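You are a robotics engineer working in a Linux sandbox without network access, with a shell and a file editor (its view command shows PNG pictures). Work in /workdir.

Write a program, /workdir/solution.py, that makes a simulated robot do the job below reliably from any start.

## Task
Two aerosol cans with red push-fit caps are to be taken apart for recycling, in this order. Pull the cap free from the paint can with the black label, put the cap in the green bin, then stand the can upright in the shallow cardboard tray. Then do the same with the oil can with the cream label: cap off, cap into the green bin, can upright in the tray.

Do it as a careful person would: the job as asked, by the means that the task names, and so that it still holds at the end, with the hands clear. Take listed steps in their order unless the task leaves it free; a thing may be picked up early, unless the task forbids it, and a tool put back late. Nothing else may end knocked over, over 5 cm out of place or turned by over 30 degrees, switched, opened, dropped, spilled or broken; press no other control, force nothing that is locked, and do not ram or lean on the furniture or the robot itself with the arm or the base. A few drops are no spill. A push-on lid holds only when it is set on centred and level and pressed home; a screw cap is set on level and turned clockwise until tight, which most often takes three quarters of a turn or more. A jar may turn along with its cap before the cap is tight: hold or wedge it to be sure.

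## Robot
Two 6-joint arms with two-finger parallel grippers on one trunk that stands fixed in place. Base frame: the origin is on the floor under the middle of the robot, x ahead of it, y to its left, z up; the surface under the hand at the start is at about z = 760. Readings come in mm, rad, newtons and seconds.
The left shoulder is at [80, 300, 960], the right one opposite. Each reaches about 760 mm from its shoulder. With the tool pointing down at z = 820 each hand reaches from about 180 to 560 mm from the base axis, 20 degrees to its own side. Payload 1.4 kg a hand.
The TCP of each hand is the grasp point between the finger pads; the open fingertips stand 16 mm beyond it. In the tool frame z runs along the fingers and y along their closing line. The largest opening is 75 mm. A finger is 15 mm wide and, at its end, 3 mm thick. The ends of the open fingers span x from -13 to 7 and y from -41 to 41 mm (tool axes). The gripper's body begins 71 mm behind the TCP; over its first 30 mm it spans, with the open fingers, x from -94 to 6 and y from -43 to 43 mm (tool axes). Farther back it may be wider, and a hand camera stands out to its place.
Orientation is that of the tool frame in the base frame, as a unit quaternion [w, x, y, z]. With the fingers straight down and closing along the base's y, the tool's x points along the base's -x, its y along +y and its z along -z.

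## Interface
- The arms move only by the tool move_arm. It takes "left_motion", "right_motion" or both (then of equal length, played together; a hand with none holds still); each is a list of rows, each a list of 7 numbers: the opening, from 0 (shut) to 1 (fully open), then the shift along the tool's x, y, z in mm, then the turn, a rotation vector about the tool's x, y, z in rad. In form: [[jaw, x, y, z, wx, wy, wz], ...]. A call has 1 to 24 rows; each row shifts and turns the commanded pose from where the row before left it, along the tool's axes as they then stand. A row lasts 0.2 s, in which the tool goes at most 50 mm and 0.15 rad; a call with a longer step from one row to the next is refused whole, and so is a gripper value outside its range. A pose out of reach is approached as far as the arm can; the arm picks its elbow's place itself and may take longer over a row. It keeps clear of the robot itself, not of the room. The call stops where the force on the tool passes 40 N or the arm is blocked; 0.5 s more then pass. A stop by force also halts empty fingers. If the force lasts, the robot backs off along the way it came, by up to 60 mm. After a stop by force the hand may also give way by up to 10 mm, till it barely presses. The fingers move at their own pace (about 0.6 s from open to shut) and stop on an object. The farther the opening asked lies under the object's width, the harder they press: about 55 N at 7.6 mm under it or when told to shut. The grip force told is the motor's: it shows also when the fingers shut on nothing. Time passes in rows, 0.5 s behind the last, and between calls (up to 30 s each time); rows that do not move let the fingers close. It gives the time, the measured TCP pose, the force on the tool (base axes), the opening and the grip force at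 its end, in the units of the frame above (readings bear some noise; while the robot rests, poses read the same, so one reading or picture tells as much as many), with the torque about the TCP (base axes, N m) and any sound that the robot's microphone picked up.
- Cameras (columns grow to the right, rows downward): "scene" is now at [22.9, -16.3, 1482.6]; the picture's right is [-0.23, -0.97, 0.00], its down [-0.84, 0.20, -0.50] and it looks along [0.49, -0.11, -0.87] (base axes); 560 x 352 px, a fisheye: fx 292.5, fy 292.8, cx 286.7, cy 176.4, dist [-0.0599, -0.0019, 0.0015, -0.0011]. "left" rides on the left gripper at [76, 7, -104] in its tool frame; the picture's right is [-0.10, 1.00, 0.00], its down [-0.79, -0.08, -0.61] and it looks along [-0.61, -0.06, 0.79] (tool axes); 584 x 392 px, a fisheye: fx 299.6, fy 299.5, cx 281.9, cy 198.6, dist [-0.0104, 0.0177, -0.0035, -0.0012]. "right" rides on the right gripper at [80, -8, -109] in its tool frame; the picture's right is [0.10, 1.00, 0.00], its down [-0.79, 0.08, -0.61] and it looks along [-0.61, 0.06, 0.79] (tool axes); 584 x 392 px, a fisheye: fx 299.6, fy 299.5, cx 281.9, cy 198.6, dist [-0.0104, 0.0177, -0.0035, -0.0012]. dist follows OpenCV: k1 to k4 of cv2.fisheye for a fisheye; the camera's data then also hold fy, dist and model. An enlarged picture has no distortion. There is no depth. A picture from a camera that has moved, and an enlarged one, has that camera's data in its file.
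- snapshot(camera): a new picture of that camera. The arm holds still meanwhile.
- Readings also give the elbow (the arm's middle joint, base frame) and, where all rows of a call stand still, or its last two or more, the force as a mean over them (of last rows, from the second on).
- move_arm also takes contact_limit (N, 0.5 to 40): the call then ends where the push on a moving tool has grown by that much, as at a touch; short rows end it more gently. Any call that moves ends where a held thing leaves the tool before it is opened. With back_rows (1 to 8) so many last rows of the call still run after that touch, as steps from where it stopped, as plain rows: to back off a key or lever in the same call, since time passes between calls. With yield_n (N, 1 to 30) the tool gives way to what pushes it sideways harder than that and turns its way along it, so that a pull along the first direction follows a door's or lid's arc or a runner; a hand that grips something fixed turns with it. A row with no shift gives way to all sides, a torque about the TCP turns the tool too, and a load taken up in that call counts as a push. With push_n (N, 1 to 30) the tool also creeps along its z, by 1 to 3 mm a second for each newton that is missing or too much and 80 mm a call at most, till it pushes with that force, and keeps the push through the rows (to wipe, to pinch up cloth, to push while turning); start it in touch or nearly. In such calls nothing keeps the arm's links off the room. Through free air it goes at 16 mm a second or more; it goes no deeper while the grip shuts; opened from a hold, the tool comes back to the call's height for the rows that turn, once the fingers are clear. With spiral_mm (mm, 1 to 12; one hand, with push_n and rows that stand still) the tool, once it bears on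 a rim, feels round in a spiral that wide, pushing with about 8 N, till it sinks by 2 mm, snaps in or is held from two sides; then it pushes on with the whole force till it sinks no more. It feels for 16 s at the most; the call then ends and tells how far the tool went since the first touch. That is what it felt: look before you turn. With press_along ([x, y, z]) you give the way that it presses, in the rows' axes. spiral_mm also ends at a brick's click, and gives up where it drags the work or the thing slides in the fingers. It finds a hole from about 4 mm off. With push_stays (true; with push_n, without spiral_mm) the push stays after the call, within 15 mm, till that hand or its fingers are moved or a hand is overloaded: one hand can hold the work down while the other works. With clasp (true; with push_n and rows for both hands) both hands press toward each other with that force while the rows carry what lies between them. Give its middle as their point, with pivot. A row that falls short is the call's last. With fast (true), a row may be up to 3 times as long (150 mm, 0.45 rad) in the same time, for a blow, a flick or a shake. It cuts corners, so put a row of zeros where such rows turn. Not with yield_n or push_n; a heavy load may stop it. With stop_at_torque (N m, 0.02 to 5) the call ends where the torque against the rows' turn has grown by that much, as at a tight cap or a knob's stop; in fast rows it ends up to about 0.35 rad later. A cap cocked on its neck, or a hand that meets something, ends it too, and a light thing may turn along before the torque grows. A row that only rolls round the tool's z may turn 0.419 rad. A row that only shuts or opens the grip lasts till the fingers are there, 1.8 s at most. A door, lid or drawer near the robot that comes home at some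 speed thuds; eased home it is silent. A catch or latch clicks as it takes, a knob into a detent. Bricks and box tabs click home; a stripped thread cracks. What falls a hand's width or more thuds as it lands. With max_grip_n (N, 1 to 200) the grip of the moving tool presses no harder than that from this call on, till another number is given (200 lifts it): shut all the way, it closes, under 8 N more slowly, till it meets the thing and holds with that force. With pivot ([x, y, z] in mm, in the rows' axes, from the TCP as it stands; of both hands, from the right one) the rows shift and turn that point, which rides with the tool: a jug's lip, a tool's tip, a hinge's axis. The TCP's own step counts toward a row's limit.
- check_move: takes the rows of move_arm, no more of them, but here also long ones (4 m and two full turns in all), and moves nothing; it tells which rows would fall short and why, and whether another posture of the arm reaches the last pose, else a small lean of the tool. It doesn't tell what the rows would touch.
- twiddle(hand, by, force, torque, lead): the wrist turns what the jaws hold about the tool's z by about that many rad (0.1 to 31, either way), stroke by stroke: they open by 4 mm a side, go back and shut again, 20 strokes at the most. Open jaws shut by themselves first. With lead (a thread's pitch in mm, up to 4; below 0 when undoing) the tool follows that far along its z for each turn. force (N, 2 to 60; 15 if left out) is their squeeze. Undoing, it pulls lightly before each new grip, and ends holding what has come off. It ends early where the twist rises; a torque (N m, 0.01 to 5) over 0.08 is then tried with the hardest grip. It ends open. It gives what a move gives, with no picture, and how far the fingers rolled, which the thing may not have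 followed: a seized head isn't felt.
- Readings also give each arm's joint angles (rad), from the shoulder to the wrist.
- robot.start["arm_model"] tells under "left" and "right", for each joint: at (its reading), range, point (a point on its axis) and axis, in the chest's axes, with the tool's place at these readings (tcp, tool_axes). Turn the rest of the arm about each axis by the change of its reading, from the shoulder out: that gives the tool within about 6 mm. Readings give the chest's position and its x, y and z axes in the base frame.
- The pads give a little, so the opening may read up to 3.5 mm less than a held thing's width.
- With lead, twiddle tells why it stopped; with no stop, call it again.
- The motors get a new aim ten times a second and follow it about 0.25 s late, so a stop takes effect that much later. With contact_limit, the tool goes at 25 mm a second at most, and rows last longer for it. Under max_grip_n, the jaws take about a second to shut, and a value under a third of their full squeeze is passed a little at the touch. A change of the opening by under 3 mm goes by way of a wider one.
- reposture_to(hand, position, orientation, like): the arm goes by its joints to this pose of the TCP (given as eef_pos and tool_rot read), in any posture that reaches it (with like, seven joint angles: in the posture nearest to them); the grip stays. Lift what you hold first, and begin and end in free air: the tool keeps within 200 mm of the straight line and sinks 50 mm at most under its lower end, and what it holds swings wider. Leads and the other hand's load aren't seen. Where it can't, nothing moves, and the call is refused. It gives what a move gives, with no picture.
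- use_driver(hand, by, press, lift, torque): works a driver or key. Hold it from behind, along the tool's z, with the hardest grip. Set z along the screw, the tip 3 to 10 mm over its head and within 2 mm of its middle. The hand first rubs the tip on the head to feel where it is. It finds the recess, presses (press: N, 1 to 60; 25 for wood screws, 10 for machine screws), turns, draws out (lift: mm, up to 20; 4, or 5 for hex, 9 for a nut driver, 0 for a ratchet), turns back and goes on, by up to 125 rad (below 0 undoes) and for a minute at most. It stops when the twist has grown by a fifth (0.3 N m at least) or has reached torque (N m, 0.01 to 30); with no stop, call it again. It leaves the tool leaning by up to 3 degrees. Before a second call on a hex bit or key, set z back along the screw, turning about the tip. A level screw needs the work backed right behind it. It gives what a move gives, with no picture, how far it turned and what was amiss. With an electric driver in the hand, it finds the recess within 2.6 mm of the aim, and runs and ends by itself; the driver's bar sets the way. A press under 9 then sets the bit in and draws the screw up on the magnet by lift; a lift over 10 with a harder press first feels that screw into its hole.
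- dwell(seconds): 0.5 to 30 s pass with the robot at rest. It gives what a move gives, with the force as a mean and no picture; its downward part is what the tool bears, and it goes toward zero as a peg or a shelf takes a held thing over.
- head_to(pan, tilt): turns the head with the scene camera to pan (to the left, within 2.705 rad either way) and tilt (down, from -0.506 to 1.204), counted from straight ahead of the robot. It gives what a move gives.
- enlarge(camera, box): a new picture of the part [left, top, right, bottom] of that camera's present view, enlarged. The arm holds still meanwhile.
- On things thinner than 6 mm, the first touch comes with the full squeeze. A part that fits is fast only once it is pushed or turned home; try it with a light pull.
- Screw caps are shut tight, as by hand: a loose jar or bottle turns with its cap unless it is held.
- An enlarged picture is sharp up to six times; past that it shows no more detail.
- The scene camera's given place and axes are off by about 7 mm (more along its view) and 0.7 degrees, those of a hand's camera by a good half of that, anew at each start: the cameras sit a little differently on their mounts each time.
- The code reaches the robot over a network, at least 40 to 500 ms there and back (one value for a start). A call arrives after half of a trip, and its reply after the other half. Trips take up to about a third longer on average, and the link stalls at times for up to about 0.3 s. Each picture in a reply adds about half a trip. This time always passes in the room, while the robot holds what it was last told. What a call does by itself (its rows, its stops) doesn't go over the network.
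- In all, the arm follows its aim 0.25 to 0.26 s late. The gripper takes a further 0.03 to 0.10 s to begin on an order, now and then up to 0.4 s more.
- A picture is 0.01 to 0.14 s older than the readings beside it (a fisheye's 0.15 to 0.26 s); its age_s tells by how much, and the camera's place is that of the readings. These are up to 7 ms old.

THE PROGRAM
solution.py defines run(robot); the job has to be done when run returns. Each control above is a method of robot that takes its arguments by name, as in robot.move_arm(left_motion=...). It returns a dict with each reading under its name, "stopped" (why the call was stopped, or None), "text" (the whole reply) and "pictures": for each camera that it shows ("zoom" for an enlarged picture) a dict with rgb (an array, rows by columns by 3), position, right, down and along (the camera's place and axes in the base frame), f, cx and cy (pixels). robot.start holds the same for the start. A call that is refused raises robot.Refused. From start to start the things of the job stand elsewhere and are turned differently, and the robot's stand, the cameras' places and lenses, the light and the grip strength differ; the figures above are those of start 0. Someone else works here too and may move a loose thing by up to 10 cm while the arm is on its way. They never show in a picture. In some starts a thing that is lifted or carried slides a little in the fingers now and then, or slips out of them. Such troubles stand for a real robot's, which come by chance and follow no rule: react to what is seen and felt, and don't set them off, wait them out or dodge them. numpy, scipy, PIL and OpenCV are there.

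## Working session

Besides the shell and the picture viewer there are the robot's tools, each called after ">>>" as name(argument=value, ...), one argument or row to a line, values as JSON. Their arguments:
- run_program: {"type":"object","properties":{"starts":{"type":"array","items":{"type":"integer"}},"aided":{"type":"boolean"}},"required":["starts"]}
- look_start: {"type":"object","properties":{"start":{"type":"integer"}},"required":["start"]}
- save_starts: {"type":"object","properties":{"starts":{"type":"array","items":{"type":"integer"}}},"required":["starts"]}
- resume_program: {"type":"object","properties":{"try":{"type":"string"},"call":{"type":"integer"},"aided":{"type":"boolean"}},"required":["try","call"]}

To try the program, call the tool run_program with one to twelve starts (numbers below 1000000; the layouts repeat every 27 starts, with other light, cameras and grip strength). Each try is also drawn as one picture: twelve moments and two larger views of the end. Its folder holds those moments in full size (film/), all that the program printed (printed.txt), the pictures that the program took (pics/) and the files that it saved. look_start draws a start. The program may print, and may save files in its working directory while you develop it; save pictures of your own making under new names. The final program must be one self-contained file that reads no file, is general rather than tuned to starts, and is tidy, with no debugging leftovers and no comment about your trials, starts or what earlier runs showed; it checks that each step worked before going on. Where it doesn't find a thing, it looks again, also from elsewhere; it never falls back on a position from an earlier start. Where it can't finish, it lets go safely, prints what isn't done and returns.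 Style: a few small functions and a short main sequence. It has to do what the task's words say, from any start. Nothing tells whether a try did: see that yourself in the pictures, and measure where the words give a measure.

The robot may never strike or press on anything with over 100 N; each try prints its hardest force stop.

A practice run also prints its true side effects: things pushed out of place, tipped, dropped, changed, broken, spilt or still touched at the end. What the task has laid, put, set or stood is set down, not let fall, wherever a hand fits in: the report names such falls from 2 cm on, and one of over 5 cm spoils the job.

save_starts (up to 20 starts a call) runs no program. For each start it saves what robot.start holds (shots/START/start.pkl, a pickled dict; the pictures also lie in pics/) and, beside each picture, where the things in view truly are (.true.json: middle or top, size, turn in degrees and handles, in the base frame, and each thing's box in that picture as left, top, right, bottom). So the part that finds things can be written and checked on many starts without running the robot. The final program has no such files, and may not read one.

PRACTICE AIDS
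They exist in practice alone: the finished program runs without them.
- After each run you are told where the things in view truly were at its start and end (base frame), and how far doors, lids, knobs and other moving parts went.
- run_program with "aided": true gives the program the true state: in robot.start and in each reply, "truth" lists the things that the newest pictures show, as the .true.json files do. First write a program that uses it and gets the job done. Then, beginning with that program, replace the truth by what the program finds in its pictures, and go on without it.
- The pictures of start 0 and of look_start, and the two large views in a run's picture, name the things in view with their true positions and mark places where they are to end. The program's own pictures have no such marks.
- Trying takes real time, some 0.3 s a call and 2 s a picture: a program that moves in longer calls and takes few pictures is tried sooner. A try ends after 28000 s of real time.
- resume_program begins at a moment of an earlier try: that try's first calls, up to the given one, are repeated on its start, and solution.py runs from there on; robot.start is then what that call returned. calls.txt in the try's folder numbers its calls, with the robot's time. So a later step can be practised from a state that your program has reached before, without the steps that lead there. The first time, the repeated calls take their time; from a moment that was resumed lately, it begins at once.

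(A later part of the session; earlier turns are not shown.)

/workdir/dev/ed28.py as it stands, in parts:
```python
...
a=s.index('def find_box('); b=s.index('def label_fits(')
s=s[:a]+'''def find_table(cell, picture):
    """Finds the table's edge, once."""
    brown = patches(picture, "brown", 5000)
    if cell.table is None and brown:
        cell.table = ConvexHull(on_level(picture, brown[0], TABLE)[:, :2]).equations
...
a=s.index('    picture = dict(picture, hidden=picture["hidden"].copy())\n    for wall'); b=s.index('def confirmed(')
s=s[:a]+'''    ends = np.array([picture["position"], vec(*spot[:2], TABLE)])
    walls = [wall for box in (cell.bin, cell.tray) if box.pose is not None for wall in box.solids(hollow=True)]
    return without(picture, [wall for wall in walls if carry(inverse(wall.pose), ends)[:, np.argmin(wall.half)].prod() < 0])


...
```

```bash
cd /workdir/dev; cat p3_world.py; sed -n '130,400p' p4_plan.py
```

```text
# ---------------------------------------------------------------- the things

DOME = [(32.5, 1), (29, 8), (24, 14), (17, 19), (7.5, 19), (7.5, 32)]  # radius, height over the rim


def standing(x, y, yaw=0.0):
    return shift(x, y, TABLE) @ turn("z", yaw)


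@dataclass
class Solid:
    """A block with rounded corners on the foot of its pose."""
    pose: np.ndarray
    half: tuple
    radius: float
    height: float

    def gap(self, points):
        x, y, z = np.tensordot(self.pose[:3, :3], points - self.pose[:3, 3], (0, -1)).astype(np.float32)
        side = outside(abs(x) - self.half[0], abs(y) - self.half[1]) - self.radius
        return outside(side, abs(z - self.height / 2) - self.height / 2)


def outside(first, second):
    """The signed distance from a corner, given those from its two faces."""
    return np.sqrt(np.maximum(first, 0) ** 2 + np.maximum(second, 0) ** 2) + np.minimum(np.maximum(first, second), 0)


@dataclass
class Balls:
    centres: np.ndarray
    radii: np.ndarray

    def gap(self, points):
        squares = ((points * points).sum(-1)[..., None] + (self.centres ** 2).sum(-1)[..., None, :]
                   - 2 * points @ np.swapaxes(self.centres, -1, -2))
        return (np.sqrt(abs(squares)) - self.radii).min(-1)


@dataclass(eq=False)
class Box:
    """The bin or the tray. Front is the height of one end wall."""
    name: str
    size: tuple
    front: float
    floor: float
    green: bool
    pose: np.ndarray = None

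    def solids(self, hollow):
        x, y, height = self.size[0] / 2, self.size[1] / 2, self.size[2]
        if not hollow:
            return [Solid(self.pose, (x, y), 0, height)]
        return [wall for side in (1, -1) for wall in (Solid(self.pose @ shift(x=side * (x - 3)), (3, y), 0, height),
                                                      Solid(self.pose @ shift(y=side * (y - 3)), (x, 3), 0, height))]

    def depth(self, points):
        """How far inside its walls points lie."""
        local = (points - self.pose[:3, 3]) @ self.pose[:3, :3]
        return (np.array(self.size[:2]) / 2 - 6 - abs(local[..., :2])).min(-1)

    def outline(self, eye, poses):
        return box_outline(eye, poses, self.size, self.front, self.green)


@dataclass(eq=False)
class Thing:
    """A can ("capped" or "bare") or a loose "cap". Rim is the height of its straight wall, and
    banded says that it is red just under the rim."""
    name: str
    kind: str
    rim: float
    height: float
    banded: bool
    pose: np.ndarray = None
    done: bool = False

    def solid(self):
        return Solid(self.pose, (0, 0), RADIUS, self.height)

    def middle(self):
        return self.pose[:3, 3] + self.pose[:3, 2] * self.height / 2

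    def upright(self):
        return self.pose[2, 2] > 0.9

    def lose_cap(self, cap):
        cap.pose = self.pose @ shift(z=self.height - cap.height)
        self.kind, self.height = "bare", self.rim + 32

    def lying(self, x, y, yaw):
        """Its pose when it lies on the table, its top toward the yaw and its x down."""
        return standing(x, y, yaw) @ shift(-self.rim / 2, 0, RADIUS + 2) @ turn("y", np.pi / 2)

    def hull(self):
        """Points on its surface, in its own frame."""
        angle, level = grid(np.arange(8) * np.pi / 4, np.linspace(0, self.height, 2 + int(self.height / 60)))
        return vec(RADIUS * np.cos(angle), RADIUS * np.sin(angle), level)

    def outline(self, eye, poses):
        rim, top = self.rim, self.height
        if self.kind == "cap":
            return round_outline(eye, poses, [(33, 0, 32, top - 3, 10, 1)],
                                 [(33, 0, "foot", 12, 1), (31, top - 1, "top", 14, 1)])
        low, high = 1 - self.banded, 1 * self.banded
        sides = [(33, 4, 33, 17, 5, low, high), (33, 17, 33, rim - 14, 12), (33, rim - 14, 33, rim, 4, high)]
        rings = [(32, 0, "foot", 12), (33, 4, "band", 10, low, high), (33, 17, "band", 8, -low, -high)]
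        if self.kind == "capped":
            sides += [(33, rim, 32, top - 3, 8, 1)]
            rings += [(33, rim, "band", 10, low), (31, top - 1, "top", 12, 1)]
        else:
            sides += [(r0, rim + h0, r1, rim + h1, 3) for (r0, h0), (r1, h1) in zip(DOME, DOME[1:]) if h1 > h0]
            rings += [(33, rim, "band", 12, -high), (16, rim + 20, "cup", 8), (7.5, top, "top", 4)]
        return round_outline(eye, poses, sides, rings)


# ---------------------------------------------------------------- the arms
# A posture is (yaw, reach, height, pitch, swing, roll): where the last joint lies round the
# arm's first axis, and how the hand is turned there.

SIDE = {"left": 1, "right": -1}
MOUNT = {hand: shift(60, 300 * side, 960) for hand, side in SIDE.items()}
TRUNK = [Solid(shift(40, 0, 860), (120, 420), 0, 35), Solid(shift(-45, 0, 890), (0, 0), 50, 700),
         *[Solid(mount @ shift(z=-70), (0, 0), 50, 110) for mount in MOUNT.values()]]
SHOULDER, UPPER_ARM, FOREARM, CRANK, WRIST = 20.0, 264.0, 252.3, 0.24, 73.8
HAND = shift(44, 0, 166.6)
STIFFNESS = (10e3, 80e3, 80e3)  # N mm a rad: wrist, elbow, shoulder
JOINTS_LOW = np.array([-2.5, -1.48, 0.30, -1.50, -1.48, -2.0])
JOINTS_HIGH = np.array([2.5, 2.0, 2.98, 1.50, 1.48, 2.0])
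FINGER = np.array([  # balls: x, z, the finger's thickness there, radius
    [0, 9, 4, 7], [-1, -8, 7, 8], [-15, -8, 7, 8], [-2, -25, 13, 9], [-17, -25, 13, 9], [-32, -25, 12, 9],
    [-6, -42, 22, 13], [-28, -42, 22, 13], [-50, -42, 22, 13],
    *[[x, -57, 28, 14] for x in (-7, -27, -47, -66, -85)]], float)
PALM = np.array([  # balls: x, y, z, radius
    *[[x, y, -76, 12] for x in (-85, -58, -32, -6) for y in (-33, 0, 33)],
    [-44, 0, -105, 32], [-44, 0, -135, 32], [-44, 0, -166, 36],
    [10, 0, -118, 11], [35, 0, -118, 11], [60, 0, -118, 12], [87, 0, -116, 22]], float)


def posture_of(hand, tool):
    last = inverse(MOUNT[hand]) @ tool @ inverse(HAND)
    x, y, height = np.moveaxis(last[..., :3, 3], -1, 0)
    yaw = np.arctan2(y, x)
    axes = turn("z", -yaw) @ last
    pitch = np.arctan2(axes[..., 0, 2], axes[..., 2, 2]) % (2 * np.pi)
    swing = np.arcsin(np.clip(axes[..., 1, 2], -1, 1))
    roll = np.arctan2(axes[..., 1, 0], axes[..., 1, 1])
    return np.stack([yaw, np.hypot(x, y), height, pitch, swing, roll], -1)


def tool_at(hand, posture):
    yaw, reach, height, pitch, swing, roll = np.moveaxis(posture, -1, 0)
    return (MOUNT[hand] @ turn("z", yaw) @ shift(reach, 0, height) @ turn("y", pitch)
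            @ turn("x", -swing) @ turn("z", roll) @ HAND)


def joints_at(posture):
    """The joint angles, and the distance from the shoulder to the wrist."""
    yaw, reach, height, pitch, swing, roll = np.moveaxis(posture, -1, 0)
    out, up = reach - SHOULDER - WRIST * np.sin(pitch), height - WRIST * np.cos(pitch)
    cosine = (out ** 2 + up ** 2 - UPPER_ARM ** 2 - FOREARM ** 2) / (2 * UPPER_ARM * FOREARM)
    bend = np.arccos(np.clip(cosine, -1, 1))
    lift = np.arctan2(out, up) - np.arctan2(FOREARM * np.sin(bend), UPPER_ARM + FOREARM * np.cos(bend))
    return np.stack([yaw, lift, bend + CRANK, pitch - lift - bend - CRANK, swing, roll], -1), np.hypot(out, up)


def slack(posture):
    """How far the arm is from its limits: 1 is ample, and below zero it can't go."""
    joints, stretch = joints_at(posture)
    angles = np.minimum(joints - JOINTS_LOW, JOINTS_HIGH - joints).min(-1)
    return np.minimum(angles / 0.2, (UPPER_ARM + FOREARM - 5 - stretch) / 40)


def pivots(hand, posture):
    """The frames of the wrist, the elbow and the shoulder, whose joints turn about y."""
    yaw, reach, height, pitch = np.moveaxis(posture, -1, 0)[:4]
    plane = MOUNT[hand] @ turn("z", yaw)
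    shoulder = plane @ shift(SHOULDER) @ turn("y", joints_at(posture)[0][..., 1])
    return plane @ shift(reach, 0, height) @ turn("y", pitch) @ shift(z=-WRIST), shoulder @ shift(z=UPPER_ARM), shoulder


def braced(hand, tools, weight):
    """The poses to command so that the soft joints hold the tool at these under a weight."""
    for joint, stiffness in zip(pivots(hand, posture_of(hand, tools)), STIFFNESS):
        lever = np.cross(joint[..., :3, 1], tools[..., :3, 3] - joint[..., :3, 3])[..., 2]
        tools = joint @ turn("y", weight * lever / stiffness) @ inverse(joint) @ tools
    return tools


def arm_balls(hand, posture, opening=75):
    """Balls that cover the hand, the wrist and the forearm."""
    x, z, thickness, radius = FINGER.T
    y = opening / 2 + thickness - radius
    local = np.vstack([vec(x, y, z), vec(x, -y, z), PALM[:, :3]])
    wrist, elbow, _ = pivots(hand, posture)
    forearm = wrist[..., None, :3, 3] + np.linspace(0, 1, 5)[:, None] * (elbow - wrist)[..., None, :3, 3]
    motor = carry(wrist, vec([-55], 0, WRIST - 5))
    return Balls(np.concatenate([carry(tool_at(hand, posture), local), motor, forearm], -2),
                 np.concatenate([radius, radius, PALM[:, 3], [42, 42], [45] * 4]))


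def clearance(hand, posture, solids, load=None):
    """The least gap between the arm, with the points of its load, and the table or a solid."""
    balls = arm_balls(hand, posture, 75 if load is None else 65)
    points, radii = balls.centres, balls.radii
    fingers = 10 * (radii < 10)
    gap = (points[..., 2] - TABLE - radii + fingers).min(-1)
    if load is not None:
        points = np.concatenate([points, carry(tool_at(hand, posture), load)], -2)
        radii = np.concatenate([radii, np.zeros(len(load))])
    for solid in [*TRUNK, *solids]:
        gap = np.minimum(gap, (solid.gap(points) - radii).min(-1))
    return gap


def ease(hand, tools, moves, solids, load=None, tight=10.0, ample=35.0, hopeless=-0.7):
    """How easy tool poses are for an arm, also after each of the moves (up, back) from there.
    1 is easy; at zero or below they are out of reach or too tight."""
    result = np.ones(tools.shape[:-2])
    postures = [posture_of(hand, shift(z=up) @ tools @ shift(z=-back)) for up, back in [(0, 0), *moves]]
    for posture in postures:
        result = np.minimum(result, np.minimum(slack(posture), 1 - 0.1 * posture[..., 4] ** 2))
    for posture in postures:
        good = result > hopeless
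        gaps = clearance(hand, posture[good], solids, load)
        result[good] = np.minimum(result[good], (gaps - tight) / (ample - tight))
    return result
            + 0.2 * np.clip(cell.bin.depth(points) / 70 + 1, 0, 1))


def plan_meeting(cell, carrier, can, grip, way):
    """Where a hand should hold a can so gripped for the other to grip it in a way: the merit of
    that place, below zero if there is none, and the tool poses of both."""
    taker, solids, load = cell.other(carrier), cell.solids(can), carry(inverse(grip), can.hull())
    parting = (0, STAND_OFF) if grip is FOOT_GRIP else (90, 0)

    def place(x, y, z, heading, skew, lean):
        poses = shift(x, y, z) @ turn("z", heading) @ turn("y", 0.25 * np.tanh(lean))
        return poses @ grip, poses @ turn("z", np.pi + skew) @ way

    def merit(guesses, _stage):
        held, taken = place(*guesses.T)
        value = np.minimum(ease(carrier.hand, held, [(-35, 0), parting], solids, load, ample=45),
                           ease(taker.hand, taken, [(-35, 0), (0, STAND_OFF), (0, -60)], solids, ample=45))
        good = value > -0.7
        first = arm_balls(carrier.hand, posture_of(carrier.hand, held[good]))
        second = arm_balls(taker.hand, posture_of(taker.hand, taken[good]))
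        value[good] = np.minimum(value[good], (first.gap(second.centres) - second.radii).min(-1) / 22)
        cost = peril(cell, guesses[:, :3]) + norm(guesses[:, :3] - can.pose[:3, 3]) / 2000 + 0.15 * guesses[:, 5] ** 2
        return np.where(value > 0, 3 + np.minimum(value, 0.8) - cost, value)

    seeds = rng.uniform([220, -300, 800, 0.3, -0.9, -1], [650, 300, 1020, 2.3, 0.9, 0.5], (8000, 6))
    seeds[:, 3] *= -SIDE[carrier.hand]
    value, numbers = search(merit, seeds, [40, 40, 20, 0.15, 0.15, 0.3], rounds=7)
    return (value, *place(*numbers))


def plan_aside(cell, arm, busy, near):
    """A tool pose near another at which an arm keeps its load upright and well clear of busy solids."""
    solids, load = cell.solids(arm.load), arm.load_points()

    def place(x, y, z, heading):
        return shift(x, y, z) @ turn("z", heading) @ arm.grip

    def merit(guesses, _stage):
        tools = place(*guesses.T)
        value = np.minimum(ease(arm.hand, tools, [], solids, load), ease(arm.hand, tools, [], busy, load, 30, 70))
        cost = peril(cell, guesses[:, :3]) + norm(tools[:, :3, 3] - near[:3, 3]) / 1000
        return np.where(value > 0, 4 + np.minimum(value, 0.8) - cost, value)

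    seeds = rng.uniform([200, -100, 800, -1.6], [700, 650, 1050, 0.8], (3000, 4))
    value, numbers = search(merit, seeds * [1, SIDE[arm.hand], 1, SIDE[arm.hand]], [40, 40, 20, 0.15])
    if value <= 0:
        raise Trouble(f"no room for the {arm.hand} arm to wait")
    return place(*numbers)


def plan_route(cell, arm, goal):
    """Tool poses along a short, clear way to a goal."""
    start, end = posture_of(arm.hand, arm.tool), posture_of(arm.hand, goal)
    solids, load = [*cell.solids(arm.load), *cell.other(arm).solids()], arm.load_points()
    spread = np.tile([0.4, 150, 150, 0.4, 0.3, 0.1], 2)

    def path(bends, count):
        t = np.linspace(0, 1, count)[:, None]
        return start + t * (end - start) + 3 * t * (1 - t) * ((1 - t) * bends[..., None, :6] + t * bends[..., None, 6:])

    def merit(bends, _stage):
        postures = path(bends, 30)
        tools = tool_at(arm.hand, postures)
        gaps = clearance(arm.hand, postures, solids, load)
        cost = (norm(np.diff(tools[..., :3, 3], axis=1)).sum(1) / 1000 + 0.02 * ((bends / spread) ** 2).sum(1)
                + (np.maximum(55 - gaps, 0) ** 2).mean(1) / 500 + np.maximum(25 - gaps, 0).max(1) / 10
                + 5 * np.maximum(0.25 - slack(postures), 0).max(1))
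        if arm.load:
            cost += peril(cell, tools[..., :3, 3]).mean(1)
        return -cost

    for daring in (1, 2, 3):
        seeds = scatter(np.tile([0, -30, 100, 0, 0, 0], 2), spread, 200 * daring)
        seeds *= rng.uniform(0, daring, (len(seeds), 1))
        postures = path(search(merit, seeds, spread / 2, rounds=4 + daring, brood=80 * daring)[1], 60)
        gaps = clearance(arm.hand, postures, solids, load)
        if gaps.min() > min(28 - 7 * daring, gaps[0] - 4, gaps[-1] - 4):
            return tool_at(arm.hand, postures)
    raise Trouble(f"no clear way for the {arm.hand} arm")
```

>>> run_program(
  starts=[8101,8102,8106,8108,8110,8112,8114,8115,8117,8118,8119,8120],
  aided=false,
)

```text
start 8101: the program ran to its end; ended at 607 s after 230 calls; force stops 0; side effects: none; picture: runs/052_start8101/film.png
truly, at the start (base frame, mm): spray can middle [233.0, -194.0, 849.0], turned -91.0 degrees; lid middle [233.0, -194.0, 933.0], turned -91.0 degrees; bin green top [412.0, -82.0, 764.0], turned 122.0 degrees; small cardboard tray middle [664.0, -359.0, 796.0], turned 67.0 degrees; penetrating oil can middle [663.0, 193.0, 841.0], turned -82.0 degrees; lid middle [663.0, 193.0, 913.0], turned -82.0 degrees; parts bin middle [412.0, -82.0, 822.0], turned 122.0 degrees
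truly, at the end (base frame, mm): spray can middle [702.0, -491.0, 853.0], turned -129.0 degrees; lid middle [444.0, -24.0, 790.0], turned -165.0 degrees; bin green top [412.0, -82.0, 764.0], turned 122.0 degrees; small cardboard tray middle [664.0, -359.0, 796.0], turned 67.0 degrees; penetrating oil can middle [695.0, -361.0, 845.0], turned -118.0 degrees; lid middle [366.0, -72.0, 787.0], turned -133.0 degrees
Both caps are in the bin and both cans stand in the tray.

start 8102: the program ran to its end; ended at 569 s after 212 calls; force stops 0; side effects: none; picture: runs/052_start8102/film.png
truly, at the start (base frame, mm): spray can middle [477.0, -221.0, 849.0], turned -6.0 degrees; lid middle [477.0, -221.0, 933.0], turned -6.0 degrees; bin green top [445.0, -50.0, 764.0], turned 0.0 degrees; small cardboard tray middle [819.0, -144.0, 796.0], turned -47.0 degrees; penetrating oil can middle [581.0, 230.0, 841.0], turned 51.0 degrees; lid middle [581.0, 230.0, 913.0], turned 51.0 degrees; parts bin middle [445.0, -50.0, 822.0], turned 0.0 degrees
truly, at the end (base frame, mm): spray can middle [667.0, -129.0, 853.0], turned 11.0 degrees; lid middle [448.0, 2.0, 796.0], turned -98.0 degrees; bin green top [445.0, -50.0, 764.0], turned 0.0 degrees; small cardboard tray middle [819.0, -144.0, 796.0], turned -47.0 degrees; penetrating oil can middle [733.0, -259.0, 845.0], turned 78.0 degrees; lid middle [417.0, -85.0, 787.0], turned 58.0 degrees
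Both caps are in the bin and both cans stand in the tray.

start 8106: the program ran to its end; ended at 518 s after 214 calls; force stops 0; side effects: none; picture: runs/052_start8106/film.png
truly, at the start (base frame, mm): spray can middle [481.0, -251.0, 849.0], turned 77.0 degrees; lid middle [481.0, -251.0, 933.0], turned 77.0 degrees; bin green top [463.0, -54.0, 764.0], turned 167.0 degrees; small cardboard tray middle [797.0, -221.0, 796.0], turned 98.0 degrees; penetrating oil can middle [589.0, 256.0, 841.0], turned 14.0 degrees; lid middle [589.0, 256.0, 913.0], turned 14.0 degrees; parts bin middle [463.0, -54.0, 822.0], turned 167.0 degrees
truly, at the end (base frame, mm): spray can middle [702.0, -337.0, 853.0], turned 59.0 degrees; lid middle [441.0, 11.0, 790.0], turned 25.0 degrees; bin green top [463.0, -55.0, 764.0], turned 167.0 degrees; small cardboard tray middle [797.0, -221.0, 796.0], turned 98.0 degrees; penetrating oil can middle [678.0, -252.0, 845.0], turned 16.0 degrees; lid middle [418.0, -120.0, 787.0], turned 9.0 degrees
Both caps are in the bin and both cans stand in the tray.

start 8108: the program ran to its end; ended at 507 s after 199 calls; force stops 0; side effects: none; picture: runs/052_start8108/film.png
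truly, at the start (base frame, mm): spray can middle [308.0, -563.0, 849.0], turned -50.0 degrees; lid middle [308.0, -563.0, 933.0], turned -50.0 degrees; bin green top [369.0, -222.0, 764.0], turned 18.0 degrees; small cardboard tray middle [777.0, -393.0, 796.0], turned 87.0 degrees; penetrating oil can middle [458.0, 12.0, 841.0], turned -121.0 degrees; lid middle [458.0, 12.0, 913.0], turned -121.0 degrees; parts bin middle [369.0, -222.0, 822.0], turned 18.0 degrees
truly, at the end (base frame, mm): spray can middle [683.0, -394.0, 853.0], turned -9.0 degrees; lid middle [362.0, -288.0, 790.0], turned 35.0 degrees; bin green top [369.0, -222.0, 764.0], turned 18.0 degrees; small cardboard tray middle [777.0, -393.0, 796.0], turned 87.0 degrees; penetrating oil can middle [668.0, -513.0, 845.0], turned -149.0 degrees; lid middle [324.0, -198.0, 787.0], turned -124.0 degrees
the paint can is not where it seemed to be
Both caps are in the bin and both cans stand in the tray.

start 8110: the program ran to its end; ended at 470 s after 179 calls; force stops 0; side effects: none; picture: runs/052_start8110/film.png
truly, at the start (base frame, mm): spray can middle [395.0, -459.0, 849.0], turned 36.0 degrees; lid middle [395.0, -459.0, 933.0], turned 36.0 degrees; bin green top [380.0, -239.0, 764.0], turned 178.0 degrees; small cardboard tray middle [710.0, -39.0, 796.0], turned -5.0 degrees; penetrating oil can middle [425.0, 55.0, 841.0], turned -41.0 degrees; lid middle [425.0, 55.0, 913.0], turned -41.0 degrees; parts bin middle [380.0, -239.0, 822.0], turned 178.0 degrees
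truly, at the end (base frame, mm): spray can middle [606.0, -92.0, 853.0], turned 34.0 degrees; lid middle [352.0, -181.0, 790.0], turned 24.0 degrees; bin green top [380.0, -239.0, 764.0], turned 178.0 degrees; small cardboard tray middle [710.0, -39.0, 796.0], turned -5.0 degrees; penetrating oil can middle [613.0, 29.0, 845.0], turned -88.0 degrees; lid middle [343.0, -273.0, 787.0], turned -90.0 degrees
Both caps are in the bin and both cans stand in the tray.

start 8112: the program ran to its end; ended at 509 s after 219 calls; force stops 0; side effects: none; picture: runs/052_start8112/film.png
truly, at the start (base frame, mm): spray can middle [536.0, -138.0, 849.0], turned -110.0 degrees; lid middle [536.0, -138.0, 933.0], turned -110.0 degrees; bin green top [420.0, 88.0, 764.0], turned -19.0 degrees; small cardboard tray middle [740.0, 163.0, 796.0], turned -90.0 degrees; penetrating oil can middle [459.0, 427.0, 841.0], turned -97.0 degrees; lid middle [459.0, 427.0, 913.0], turned -97.0 degrees; parts bin middle [420.0, 88.0, 822.0], turned -19.0 degrees
truly, at the end (base frame, mm): spray can middle [637.0, 44.0, 853.0], turned -107.0 degrees; lid middle [417.0, 171.0, 790.0], turned 177.0 degrees; small cardboard tray middle [740.0, 163.0, 796.0], turned -90.0 degrees; penetrating oil can middle [634.0, 260.0, 845.0], turned -132.0 degrees; lid middle [377.0, 71.0, 787.0], turned -133.0 degrees
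the oil can slipped out of the left hand
the oil can slipped out of the left hand
Both caps are in the bin and both cans stand in the tray.

start 8114: the program ran to its end; ended at 500 s after 203 calls; force stops 0; side effects: none; picture: runs/052_start8114/film.png
truly, at the start (base frame, mm): spray can middle [344.0, -201.0, 849.0], turned 155.0 degrees; lid middle [344.0, -201.0, 933.0], turned 155.0 degrees; bin green top [477.0, 78.0, 764.0], turned 123.0 degrees; small cardboard tray middle [749.0, -292.0, 796.0], turned 141.0 degrees; penetrating oil can middle [612.0, 214.0, 841.0], turned -71.0 degrees; lid middle [612.0, 214.0, 913.0], turned -71.0 degrees; parts bin middle [477.0, 78.0, 822.0], turned 123.0 degrees
truly, at the end (base frame, mm): spray can middle [631.0, -340.0, 853.0], turned 110.0 degrees; lid middle [470.0, 28.0, 790.0], turned -103.0 degrees; bin green top [481.0, 76.0, 764.0], turned 122.0 degrees; small cardboard tray middle [749.0, -292.0, 796.0], turned 141.0 degrees; penetrating oil can middle [653.0, -231.0, 845.0], turned 138.0 degrees; lid middle [514.0, 105.0, 796.0], turned -169.0 degrees
Both caps are in the bin and both cans stand in the tray.

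start 8115: the program ran to its end; ended at 824 s after 316 calls; force stops 0; side effects: spray paint tipped; picture: runs/052_start8115/film.png
truly, at the start (base frame, mm): spray can middle [411.0, -249.0, 849.0], turned 47.0 degrees; lid middle [411.0, -249.0, 933.0], turned 47.0 degrees; bin green top [378.0, 50.0, 764.0], turned 0.0 degrees; small cardboard tray middle [706.0, -16.0, 796.0], turned 101.0 degrees; penetrating oil can middle [428.0, 333.0, 841.0], turned -9.0 degrees; lid middle [428.0, 333.0, 913.0], turned -9.0 degrees; parts bin middle [378.0, 50.0, 822.0], turned 0.0 degrees
truly, at the end (base frame, mm): spray can middle [482.0, 282.0, 793.0], turned -164.0 degrees; lid middle [351.0, 112.0, 790.0], turned 15.0 degrees; bin green top [379.0, 51.0, 764.0], turned 0.0 degrees; small cardboard tray middle [706.0, -16.0, 796.0], turned 101.0 degrees; penetrating oil can middle [402.0, 338.0, 841.0], turned -21.0 degrees; lid middle [402.0, 338.0, 913.0], turned -21.0 degrees; parts bin middle [379.0, 51.0, 822.0], turned 0.0 degrees
the paint can slipped out of the right hand
the left arm stopped: stopped in row 1 (right hand): the held thing left the tool; the commanded pose is now the measured one
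the right hand missed the paint can
the right hand missed the paint can
the right hand missed the paint can
the paint can is not where it was
the right hand missed the paint can
the right hand can't get to the paint can
the paint can is not where it was
the paint can is not where it was
the paint can is not where it was
the paint can is not where it was
the right hand missed the paint can
the paint can is not where it was
Not done: the paint can is not in the tray, the oil can is not in the tray, the oil can's cap is not in the green bin

start 8117: the program ran to its end; ended at 452 s after 188 calls; force stops 0; side effects: none; picture: runs/052_start8117/film.png
truly, at the start (base frame, mm): spray can middle [570.0, -270.0, 849.0], turned -130.0 degrees; lid middle [570.0, -270.0, 933.0], turned -130.0 degrees; bin green top [401.0, -56.0, 764.0], turned 178.0 degrees; small cardboard tray middle [797.0, 54.0, 796.0], turned -162.0 degrees; penetrating oil can middle [356.0, 144.0, 841.0], turned -158.0 degrees; lid middle [356.0, 144.0, 913.0], turned -158.0 degrees; parts bin middle [401.0, -56.0, 822.0], turned 178.0 degrees
truly, at the end (base frame, mm): spray can middle [707.0, -92.0, 853.0], turned -119.0 degrees; lid middle [368.0, 14.0, 790.0], turned -136.0 degrees; bin green top [401.0, -56.0, 764.0], turned 178.0 degrees; small cardboard tray middle [797.0, 54.0, 796.0], turned -162.0 degrees; penetrating oil can middle [657.0, 129.0, 845.0], turned -79.0 degrees; lid middle [366.0, -83.0, 787.0], turned -111.0 degrees
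Both caps are in the bin and both cans stand in the tray.

start 8118: the program ran to its end; ended at 428 s after 180 calls; force stops 0; side effects: none; picture: runs/052_start8118/film.png
truly, at the start (base frame, mm): spray can middle [437.0, -199.0, 849.0], turned -3.0 degrees; lid middle [437.0, -199.0, 933.0], turned -3.0 degrees; bin green top [450.0, -11.0, 764.0], turned 0.0 degrees; small cardboard tray middle [740.0, -11.0, 796.0], turned -90.0 degrees; penetrating oil can middle [435.0, 201.0, 841.0], turned -151.0 degrees; lid middle [435.0, 201.0, 913.0], turned -151.0 degrees; parts bin middle [450.0, -11.0, 822.0], turned 0.0 degrees
truly, at the end (base frame, mm): spray can middle [628.0, -112.0, 853.0], turned -25.0 degrees; lid middle [414.0, -72.0, 790.0], turned -16.0 degrees; small cardboard tray middle [740.0, -11.0, 796.0], turned -90.0 degrees; penetrating oil can middle [662.0, 131.0, 845.0], turned 177.0 degrees; lid middle [416.0, 10.0, 787.0], turned -143.0 degrees
Both caps are in the bin and both cans stand in the tray.

start 8119: the program ran to its end; ended at 498 s after 191 calls; force stops 0; side effects: none; picture: runs/052_start8119/film.png
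truly, at the start (base frame, mm): spray can middle [413.0, -241.0, 849.0], turned 28.0 degrees; lid middle [413.0, -241.0, 933.0], turned 28.0 degrees; bin green top [500.0, 46.0, 764.0], turned 0.0 degrees; small cardboard tray middle [790.0, 46.0, 796.0], turned -90.0 degrees; penetrating oil can middle [550.0, 218.0, 841.0], turned 0.0 degrees; lid middle [550.0, 218.0, 913.0], turned 0.0 degrees; parts bin middle [500.0, 46.0, 822.0], turned 0.0 degrees
truly, at the end (base frame, mm): spray can middle [676.0, -95.0, 853.0], turned -1.0 degrees; lid middle [473.0, 104.0, 790.0], turned 5.0 degrees; small cardboard tray middle [790.0, 46.0, 796.0], turned -90.0 degrees; penetrating oil can middle [667.0, 164.0, 845.0], turned 71.0 degrees; lid middle [470.0, 16.0, 802.0], turned 77.0 degrees
Both caps are in the bin and both cans stand in the tray.

start 8120: the program ran to its end; ended at 448 s after 197 calls; force stops 0; side effects: none; picture: runs/052_start8120/film.png
truly, at the start (base frame, mm): spray can middle [359.0, -81.0, 849.0], turned -94.0 degrees; lid middle [359.0, -81.0, 933.0], turned -94.0 degrees; bin green top [450.0, 97.0, 764.0], turned 0.0 degrees; small cardboard tray middle [777.0, 27.0, 796.0], turned -164.0 degrees; penetrating oil can middle [466.0, 378.0, 841.0], turned -65.0 degrees; lid middle [466.0, 378.0, 913.0], turned -65.0 degrees; parts bin middle [450.0, 97.0, 822.0], turned 0.0 degrees
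truly, at the end (base frame, mm): spray can middle [697.0, -82.0, 853.0], turned -152.0 degrees; lid middle [416.0, 178.0, 790.0], turned -146.0 degrees; small cardboard tray middle [777.0, 27.0, 796.0], turned -164.0 degrees; penetrating oil can middle [692.0, 128.0, 845.0], turned -110.0 degrees; lid middle [416.0, 84.0, 787.0], turned -84.0 degrees
Both caps are in the bin and both cans stand in the tray.
```

View /workdir/runs/052_start8115/film.png

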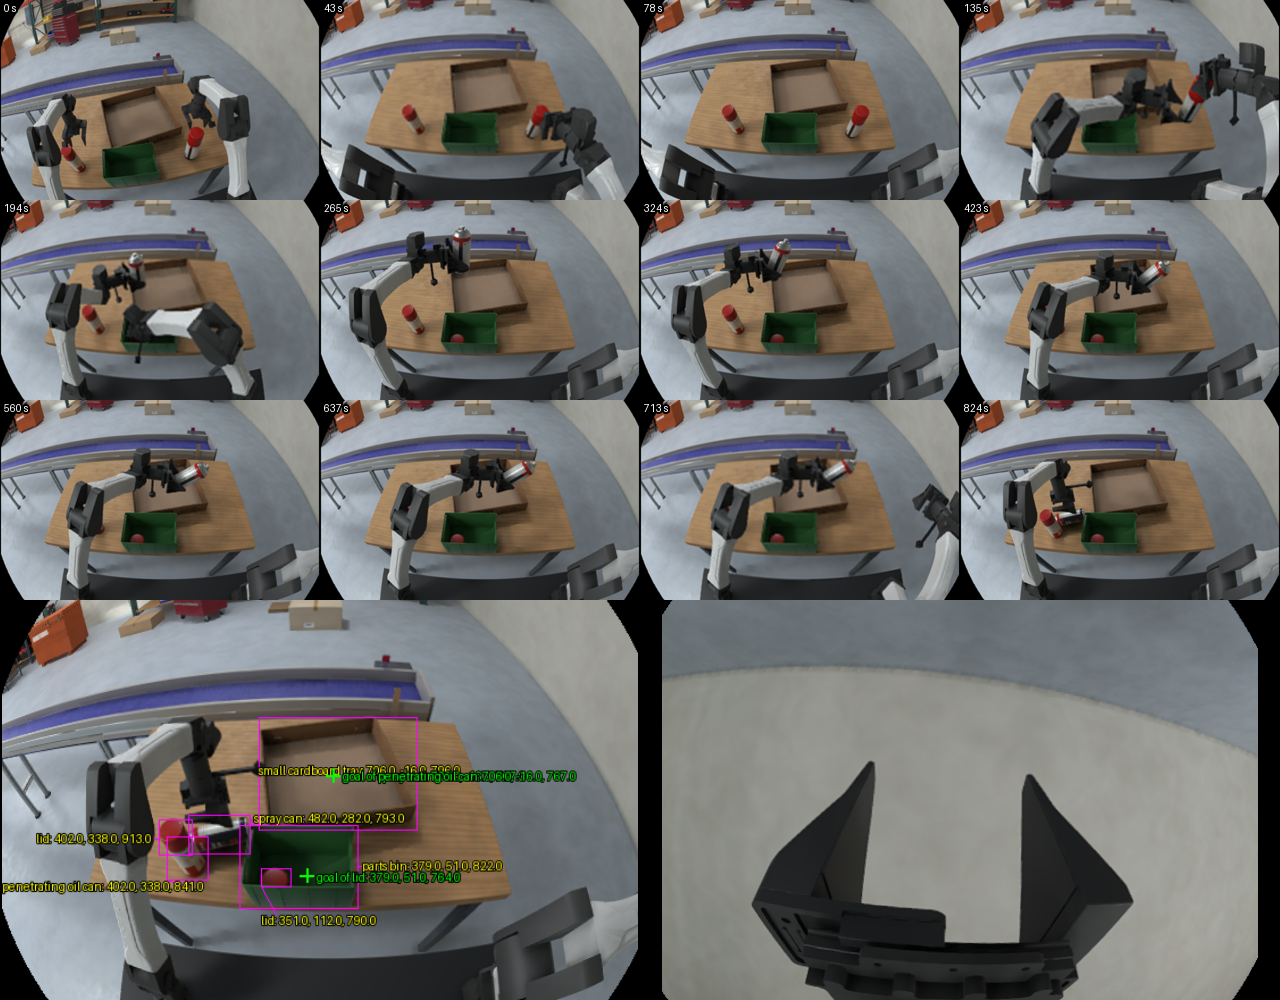

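```bash
cd /workdir/runs/052_start8115; ls; ls pics | wc -l; cat printed.txt; sed -n '1,400p' calls.txt | cut -c1-150 | awk 'NR>=60' | head -150
```

```text
calls.txt
film
film.png
pics
printed.txt
solution.py
130
the paint can slipped out of the right hand
the left arm stopped: stopped in row 1 (right hand): the held thing left the tool; the commanded pose is now the measured one
the right hand missed the paint can
the right hand missed the paint can
the right hand missed the paint can
the paint can is not where it was
the right hand missed the paint can
the right hand can't get to the paint can
the paint can is not where it was
the paint can is not where it was
the paint can is not where it was
the paint can is not where it was
the right hand missed the paint can
the paint can is not where it was
Not done: the paint can is not in the tray, the oil can is not in the tray, the oil can's cap is not in the green bin
60 171.0 s move_arm
61 171.2 s snapshot
62 173.8 s move_arm
63 175.3 s move_arm
64 177.5 s move_arm
65 179.7 s move_arm
66 181.9 s move_arm
67 184.1 s move_arm
68 186.0 s move_arm
69 187.6 s move_arm
70 189.2 s move_arm
71 190.8 s move_arm
72 192.4 s move_arm
73 194.0 s move_arm
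74 196.0 s move_arm
75 200.4 s move_arm
76 200.6 s snapshot
77 208.1 s move_arm
78 212.4 s move_arm
79 216.6 s move_arm
80 221.7 s move_arm
81 226.1 s move_arm
82 226.4 s snapshot
83 231.9 s move_arm
84 232.2 s snapshot
85 235.1 s move_arm
86 237.1 s move_arm
87 238.7 s move_arm
88 240.3 s move_arm
89 241.8 s move_arm
90 243.6 s move_arm
91 244.7 s move_arm
92 246.5 s dwell
93 249.5 s move_arm
94 252.3 s move_arm
95 257.3 s move_arm
96 261.7 s move_arm
97 263.0 s head_to
98 264.2 s dwell
99 264.5 s snapshot
100 266.5 s enlarge
101 273.4 s move_arm
102 278.4 s move_arm
103 282.8 s move_arm
104 283.1 s snapshot
105 288.2 s move_arm
106 288.5 s snapshot
107 291.3 s move_arm
108 293.1 s move_arm
109 293.4 s snapshot
110 296.5 s move_arm
111 298.2 s move_arm
112 299.8 s move_arm
113 301.8 s move_arm
114 303.5 s move_arm
115 304.9 s move_arm
116 306.7 s dwell
117 309.3 s move_arm
118 311.8 s move_arm
119 317.1 s move_arm
120 321.5 s move_arm
121 322.8 s head_to
122 324.0 s dwell
123 324.3 s snapshot
124 326.2 s enlarge
125 332.8 s move_arm
126 337.8 s move_arm
127 342.1 s move_arm
128 342.4 s snapshot
129 347.5 s move_arm
130 347.8 s snapshot
131 350.4 s move_arm
132 352.0 s move_arm
133 352.3 s snapshot
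134 355.3 s move_arm
135 356.9 s move_arm
136 358.8 s move_arm
137 360.4 s move_arm
138 362.0 s move_arm
139 363.6 s move_arm
140 365.3 s move_arm
141 366.4 s move_arm
142 368.2 s dwell
143 370.8 s move_arm
144 373.4 s move_arm
145 378.5 s move_arm
146 382.9 s move_arm
147 384.1 s head_to
148 385.4 s dwell
149 385.7 s snapshot
150 387.4 s enlarge
151 394.9 s move_arm
152 399.3 s move_arm
153 403.1 s move_arm
154 403.3 s snapshot
155 408.2 s dwell
156 410.2 s move_arm
157 411.8 s move_arm
158 416.3 s move_arm
159 420.0 s move_arm
160 421.3 s head_to
161 422.6 s dwell
162 422.8 s snapshot
163 424.5 s enlarge
164 426.2 s enlarge
165 431.7 s move_arm
166 436.2 s move_arm
167 440.1 s move_arm
168 440.4 s snapshot
169 445.0 s move_arm
170 445.2 s snapshot
171 450.0 s move_arm
172 450.3 s snapshot
173 455.3 s move_arm
174 456.8 s move_arm
175 457.1 s snapshot
176 462.8 s move_arm
177 464.4 s move_arm
178 466.3 s move_arm
179 467.9 s move_arm
180 469.5 s move_arm
181 471.3 s move_arm
182 472.7 s move_arm
183 474.4 s dwell
184 477.0 s move_arm
185 479.8 s move_arm
186 484.7 s move_arm
187 488.7 s move_arm
188 489.9 s head_to
189 491.2 s dwell
190 491.5 s snapshot
191 493.5 s enlarge
192 500.0 s move_arm
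193 504.7 s move_arm
194 508.5 s move_arm
195 508.8 s snapshot
196 513.1 s move_arm
197 514.3 s move_arm
198 515.9 s move_arm
199 517.5 s move_arm
200 517.7 s snapshot
201 521.2 s move_arm
202 522.4 s move_arm
203 523.6 s move_arm
204 524.7 s move_arm
205 525.0 s snapshot
206 527.1 s move_arm
207 528.5 s move_arm
208 529.7 s move_arm
209 530.9 s move_arm
```

```bash
cd /workdir/runs/052_start8115; ls pics | grep png | tr '\n' ' '; ls film; cat /workdir/dev/vz.py; cat /workdir/dev/x_state.py /workdir/dev/x_state2.py
```

```text
000_left.png 000_right.png 000_scene.png 011_scene.png 012_zoom.png 014_zoom.png 017_right.png 020_right.png 039_scene.png 040_zoom.png 041_zoom.png 044_right.png 047_right.png 060_left.png 063_left.png 065_left.png 080_right.png 098_right.png 106_right.png 108_right.png 126_scene.png 127_zoom.png 132_right.png 134_right.png 137_right.png 153_scene.png 154_zoom.png 159_right.png 161_right.png 164_right.png 182_scene.png 183_zoom.png 187_right.png 196_scene.png 197_zoom.png 198_zoom.png 202_right.png 204_right.png 207_right.png 210_right.png 226_scene.png 227_zoom.png 231_right.png 237_right.png 242_right.png 247_right.png 264_scene.png 265_zoom.png 269_right.png 278_scene.png 279_zoom.png 280_zoom.png 284_right.png 293_scene.png 294_zoom.png 298_right.png 307_scene.png 308_zoom.png 312_right.png 315_right.png 317_right.png 324_right.png 327_right.png 341_right.png 344_right.png 00_0s.png
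01_43s.png
02_78s.png
03_135s.png
04_194s.png
05_265s.png
06_324s.png
07_423s.png
08_560s.png
09_637s.png
10_713s.png
11_824s.png
import sys,cv2,numpy as np
from vw import *
ims=[]
for a in sys.argv[1:]:
    run,idx=a.split(':'); L=load(run)
    ims+=[draw(L[int(i)],i,2) for i in idx.split(',')]
cv2.imwrite('/workdir/pics/a.png',sheet(ims,2,.85))

_init = Cell.__init__
def _state_init(cell, robot):
    _init(cell, robot)
    left, right = cell.arms
    (c1, k1), (c2, k2) = cell.jobs
    cell.tray.pose = standing(765, -198, np.radians(42))
    cell.bin.pose = standing(537, 49, np.radians(35.8))
    find_table(cell, look_round(cell))
    cell.table = ConvexHull(np.array(TABLE_PTS)).equations
    def hold(arm, thing, grip):
        arm.jaw, arm.load, arm.grip = 0.0, thing, grip
        thing.pose = arm.tool @ inverse(grip)
        arm.command = braced(arm.hand, arm.tool, arm.weight())
    c1.pose = standing(0, 0); c1.lose_cap(k1)
    if right.opening > 70:   # stuck cap
        c2.pose = standing(772, 340)
        hold(left, c1, FOOT_GRIP)
        picture = right.look()
        log("BETWEEN", cap_between_fingers(right, picture))
        right.take(k1, shift(z=51 - 199) @ grip_at(199 - 21, PITCH))
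        bin_cap(cell, k1)
    else:
        c1.pose, c1.done, k1.pose, k1.done = standing(631, -204), True, standing(510, 62), True
        c2.pose = standing(0, 0); c2.lose_cap(k2)
        hold(right, c2, FOOT_GRIP); hold(left, k2, shift(z=46 - 176) @ grip_at(176 - 21, 10))
        try:
            relay(cell, left, right)
            bin_cap(cell, k2)
        except Trouble as t: print(t)
Cell.__init__ = _state_init
TABLE_PTS = [[1353.0, 58.0], [1332.0, 88.0], [872.0, 519.0], [855.0, 532.0], [838.0, 541.0], [820.0, 529.0], [808.0, 521.0], [656.0, 377.0], [603.0, 324.0], [217.0, -77.0], [199.0, -97.0], [197.0, -136.0], [197.0, -205.0], [197.0, -230.0], [199.0, -388.0], [200.0, -423.0], [269.0, -585.0], [277.0, -601.0], [312.0, -636.0], [336.0, -659.0], [481.0, -801.0], [490.0, -806.0], [499.0, -805.0], [918.0, -481.0], [979.0, -428.0], [1087.0, -332.0], [1170.0, -252.0], [1186.0, -236.0], [1353.0, 53.0]]
PITCH = 50

_init = Cell.__init__
def _state_init(cell, robot):
    _init(cell, robot)
    (c1, k1), (c2, k2) = cell.jobs
    cell.tray.pose = standing(756, -205, np.radians(42))
    cell.bin.pose = standing(528, 40, np.radians(35.8))
    c1.pose = standing(370, -105); c1.lose_cap(k1); k1.pose, k1.done = standing(526, 0), True
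    c2.pose = standing(776, 337)
    cell.arms[0].jaw = 0.0
Cell.__init__ = _state_init
```

```bash
cd /workdir/runs/052_start8115; python - <<'EOF'
import cv2,numpy as np
n="106_right 108_right 126_scene 132_right 134_right 137_right 159_right 161_right 164_right".split()
ims=[]
for k in n:
    im=cv2.resize(cv2.imread(f'pics/{k}.png'),(584,392)); cv2.putText(im,k,(5,20),0,.7,(0,255,255),2); ims.append(im)
cv2.imwrite('/workdir/pics/a.png',np.vstack([np.hstack(ims[i:i+3]) for i in (0,3,6)]))
EOF
```

```text
(no output)
```

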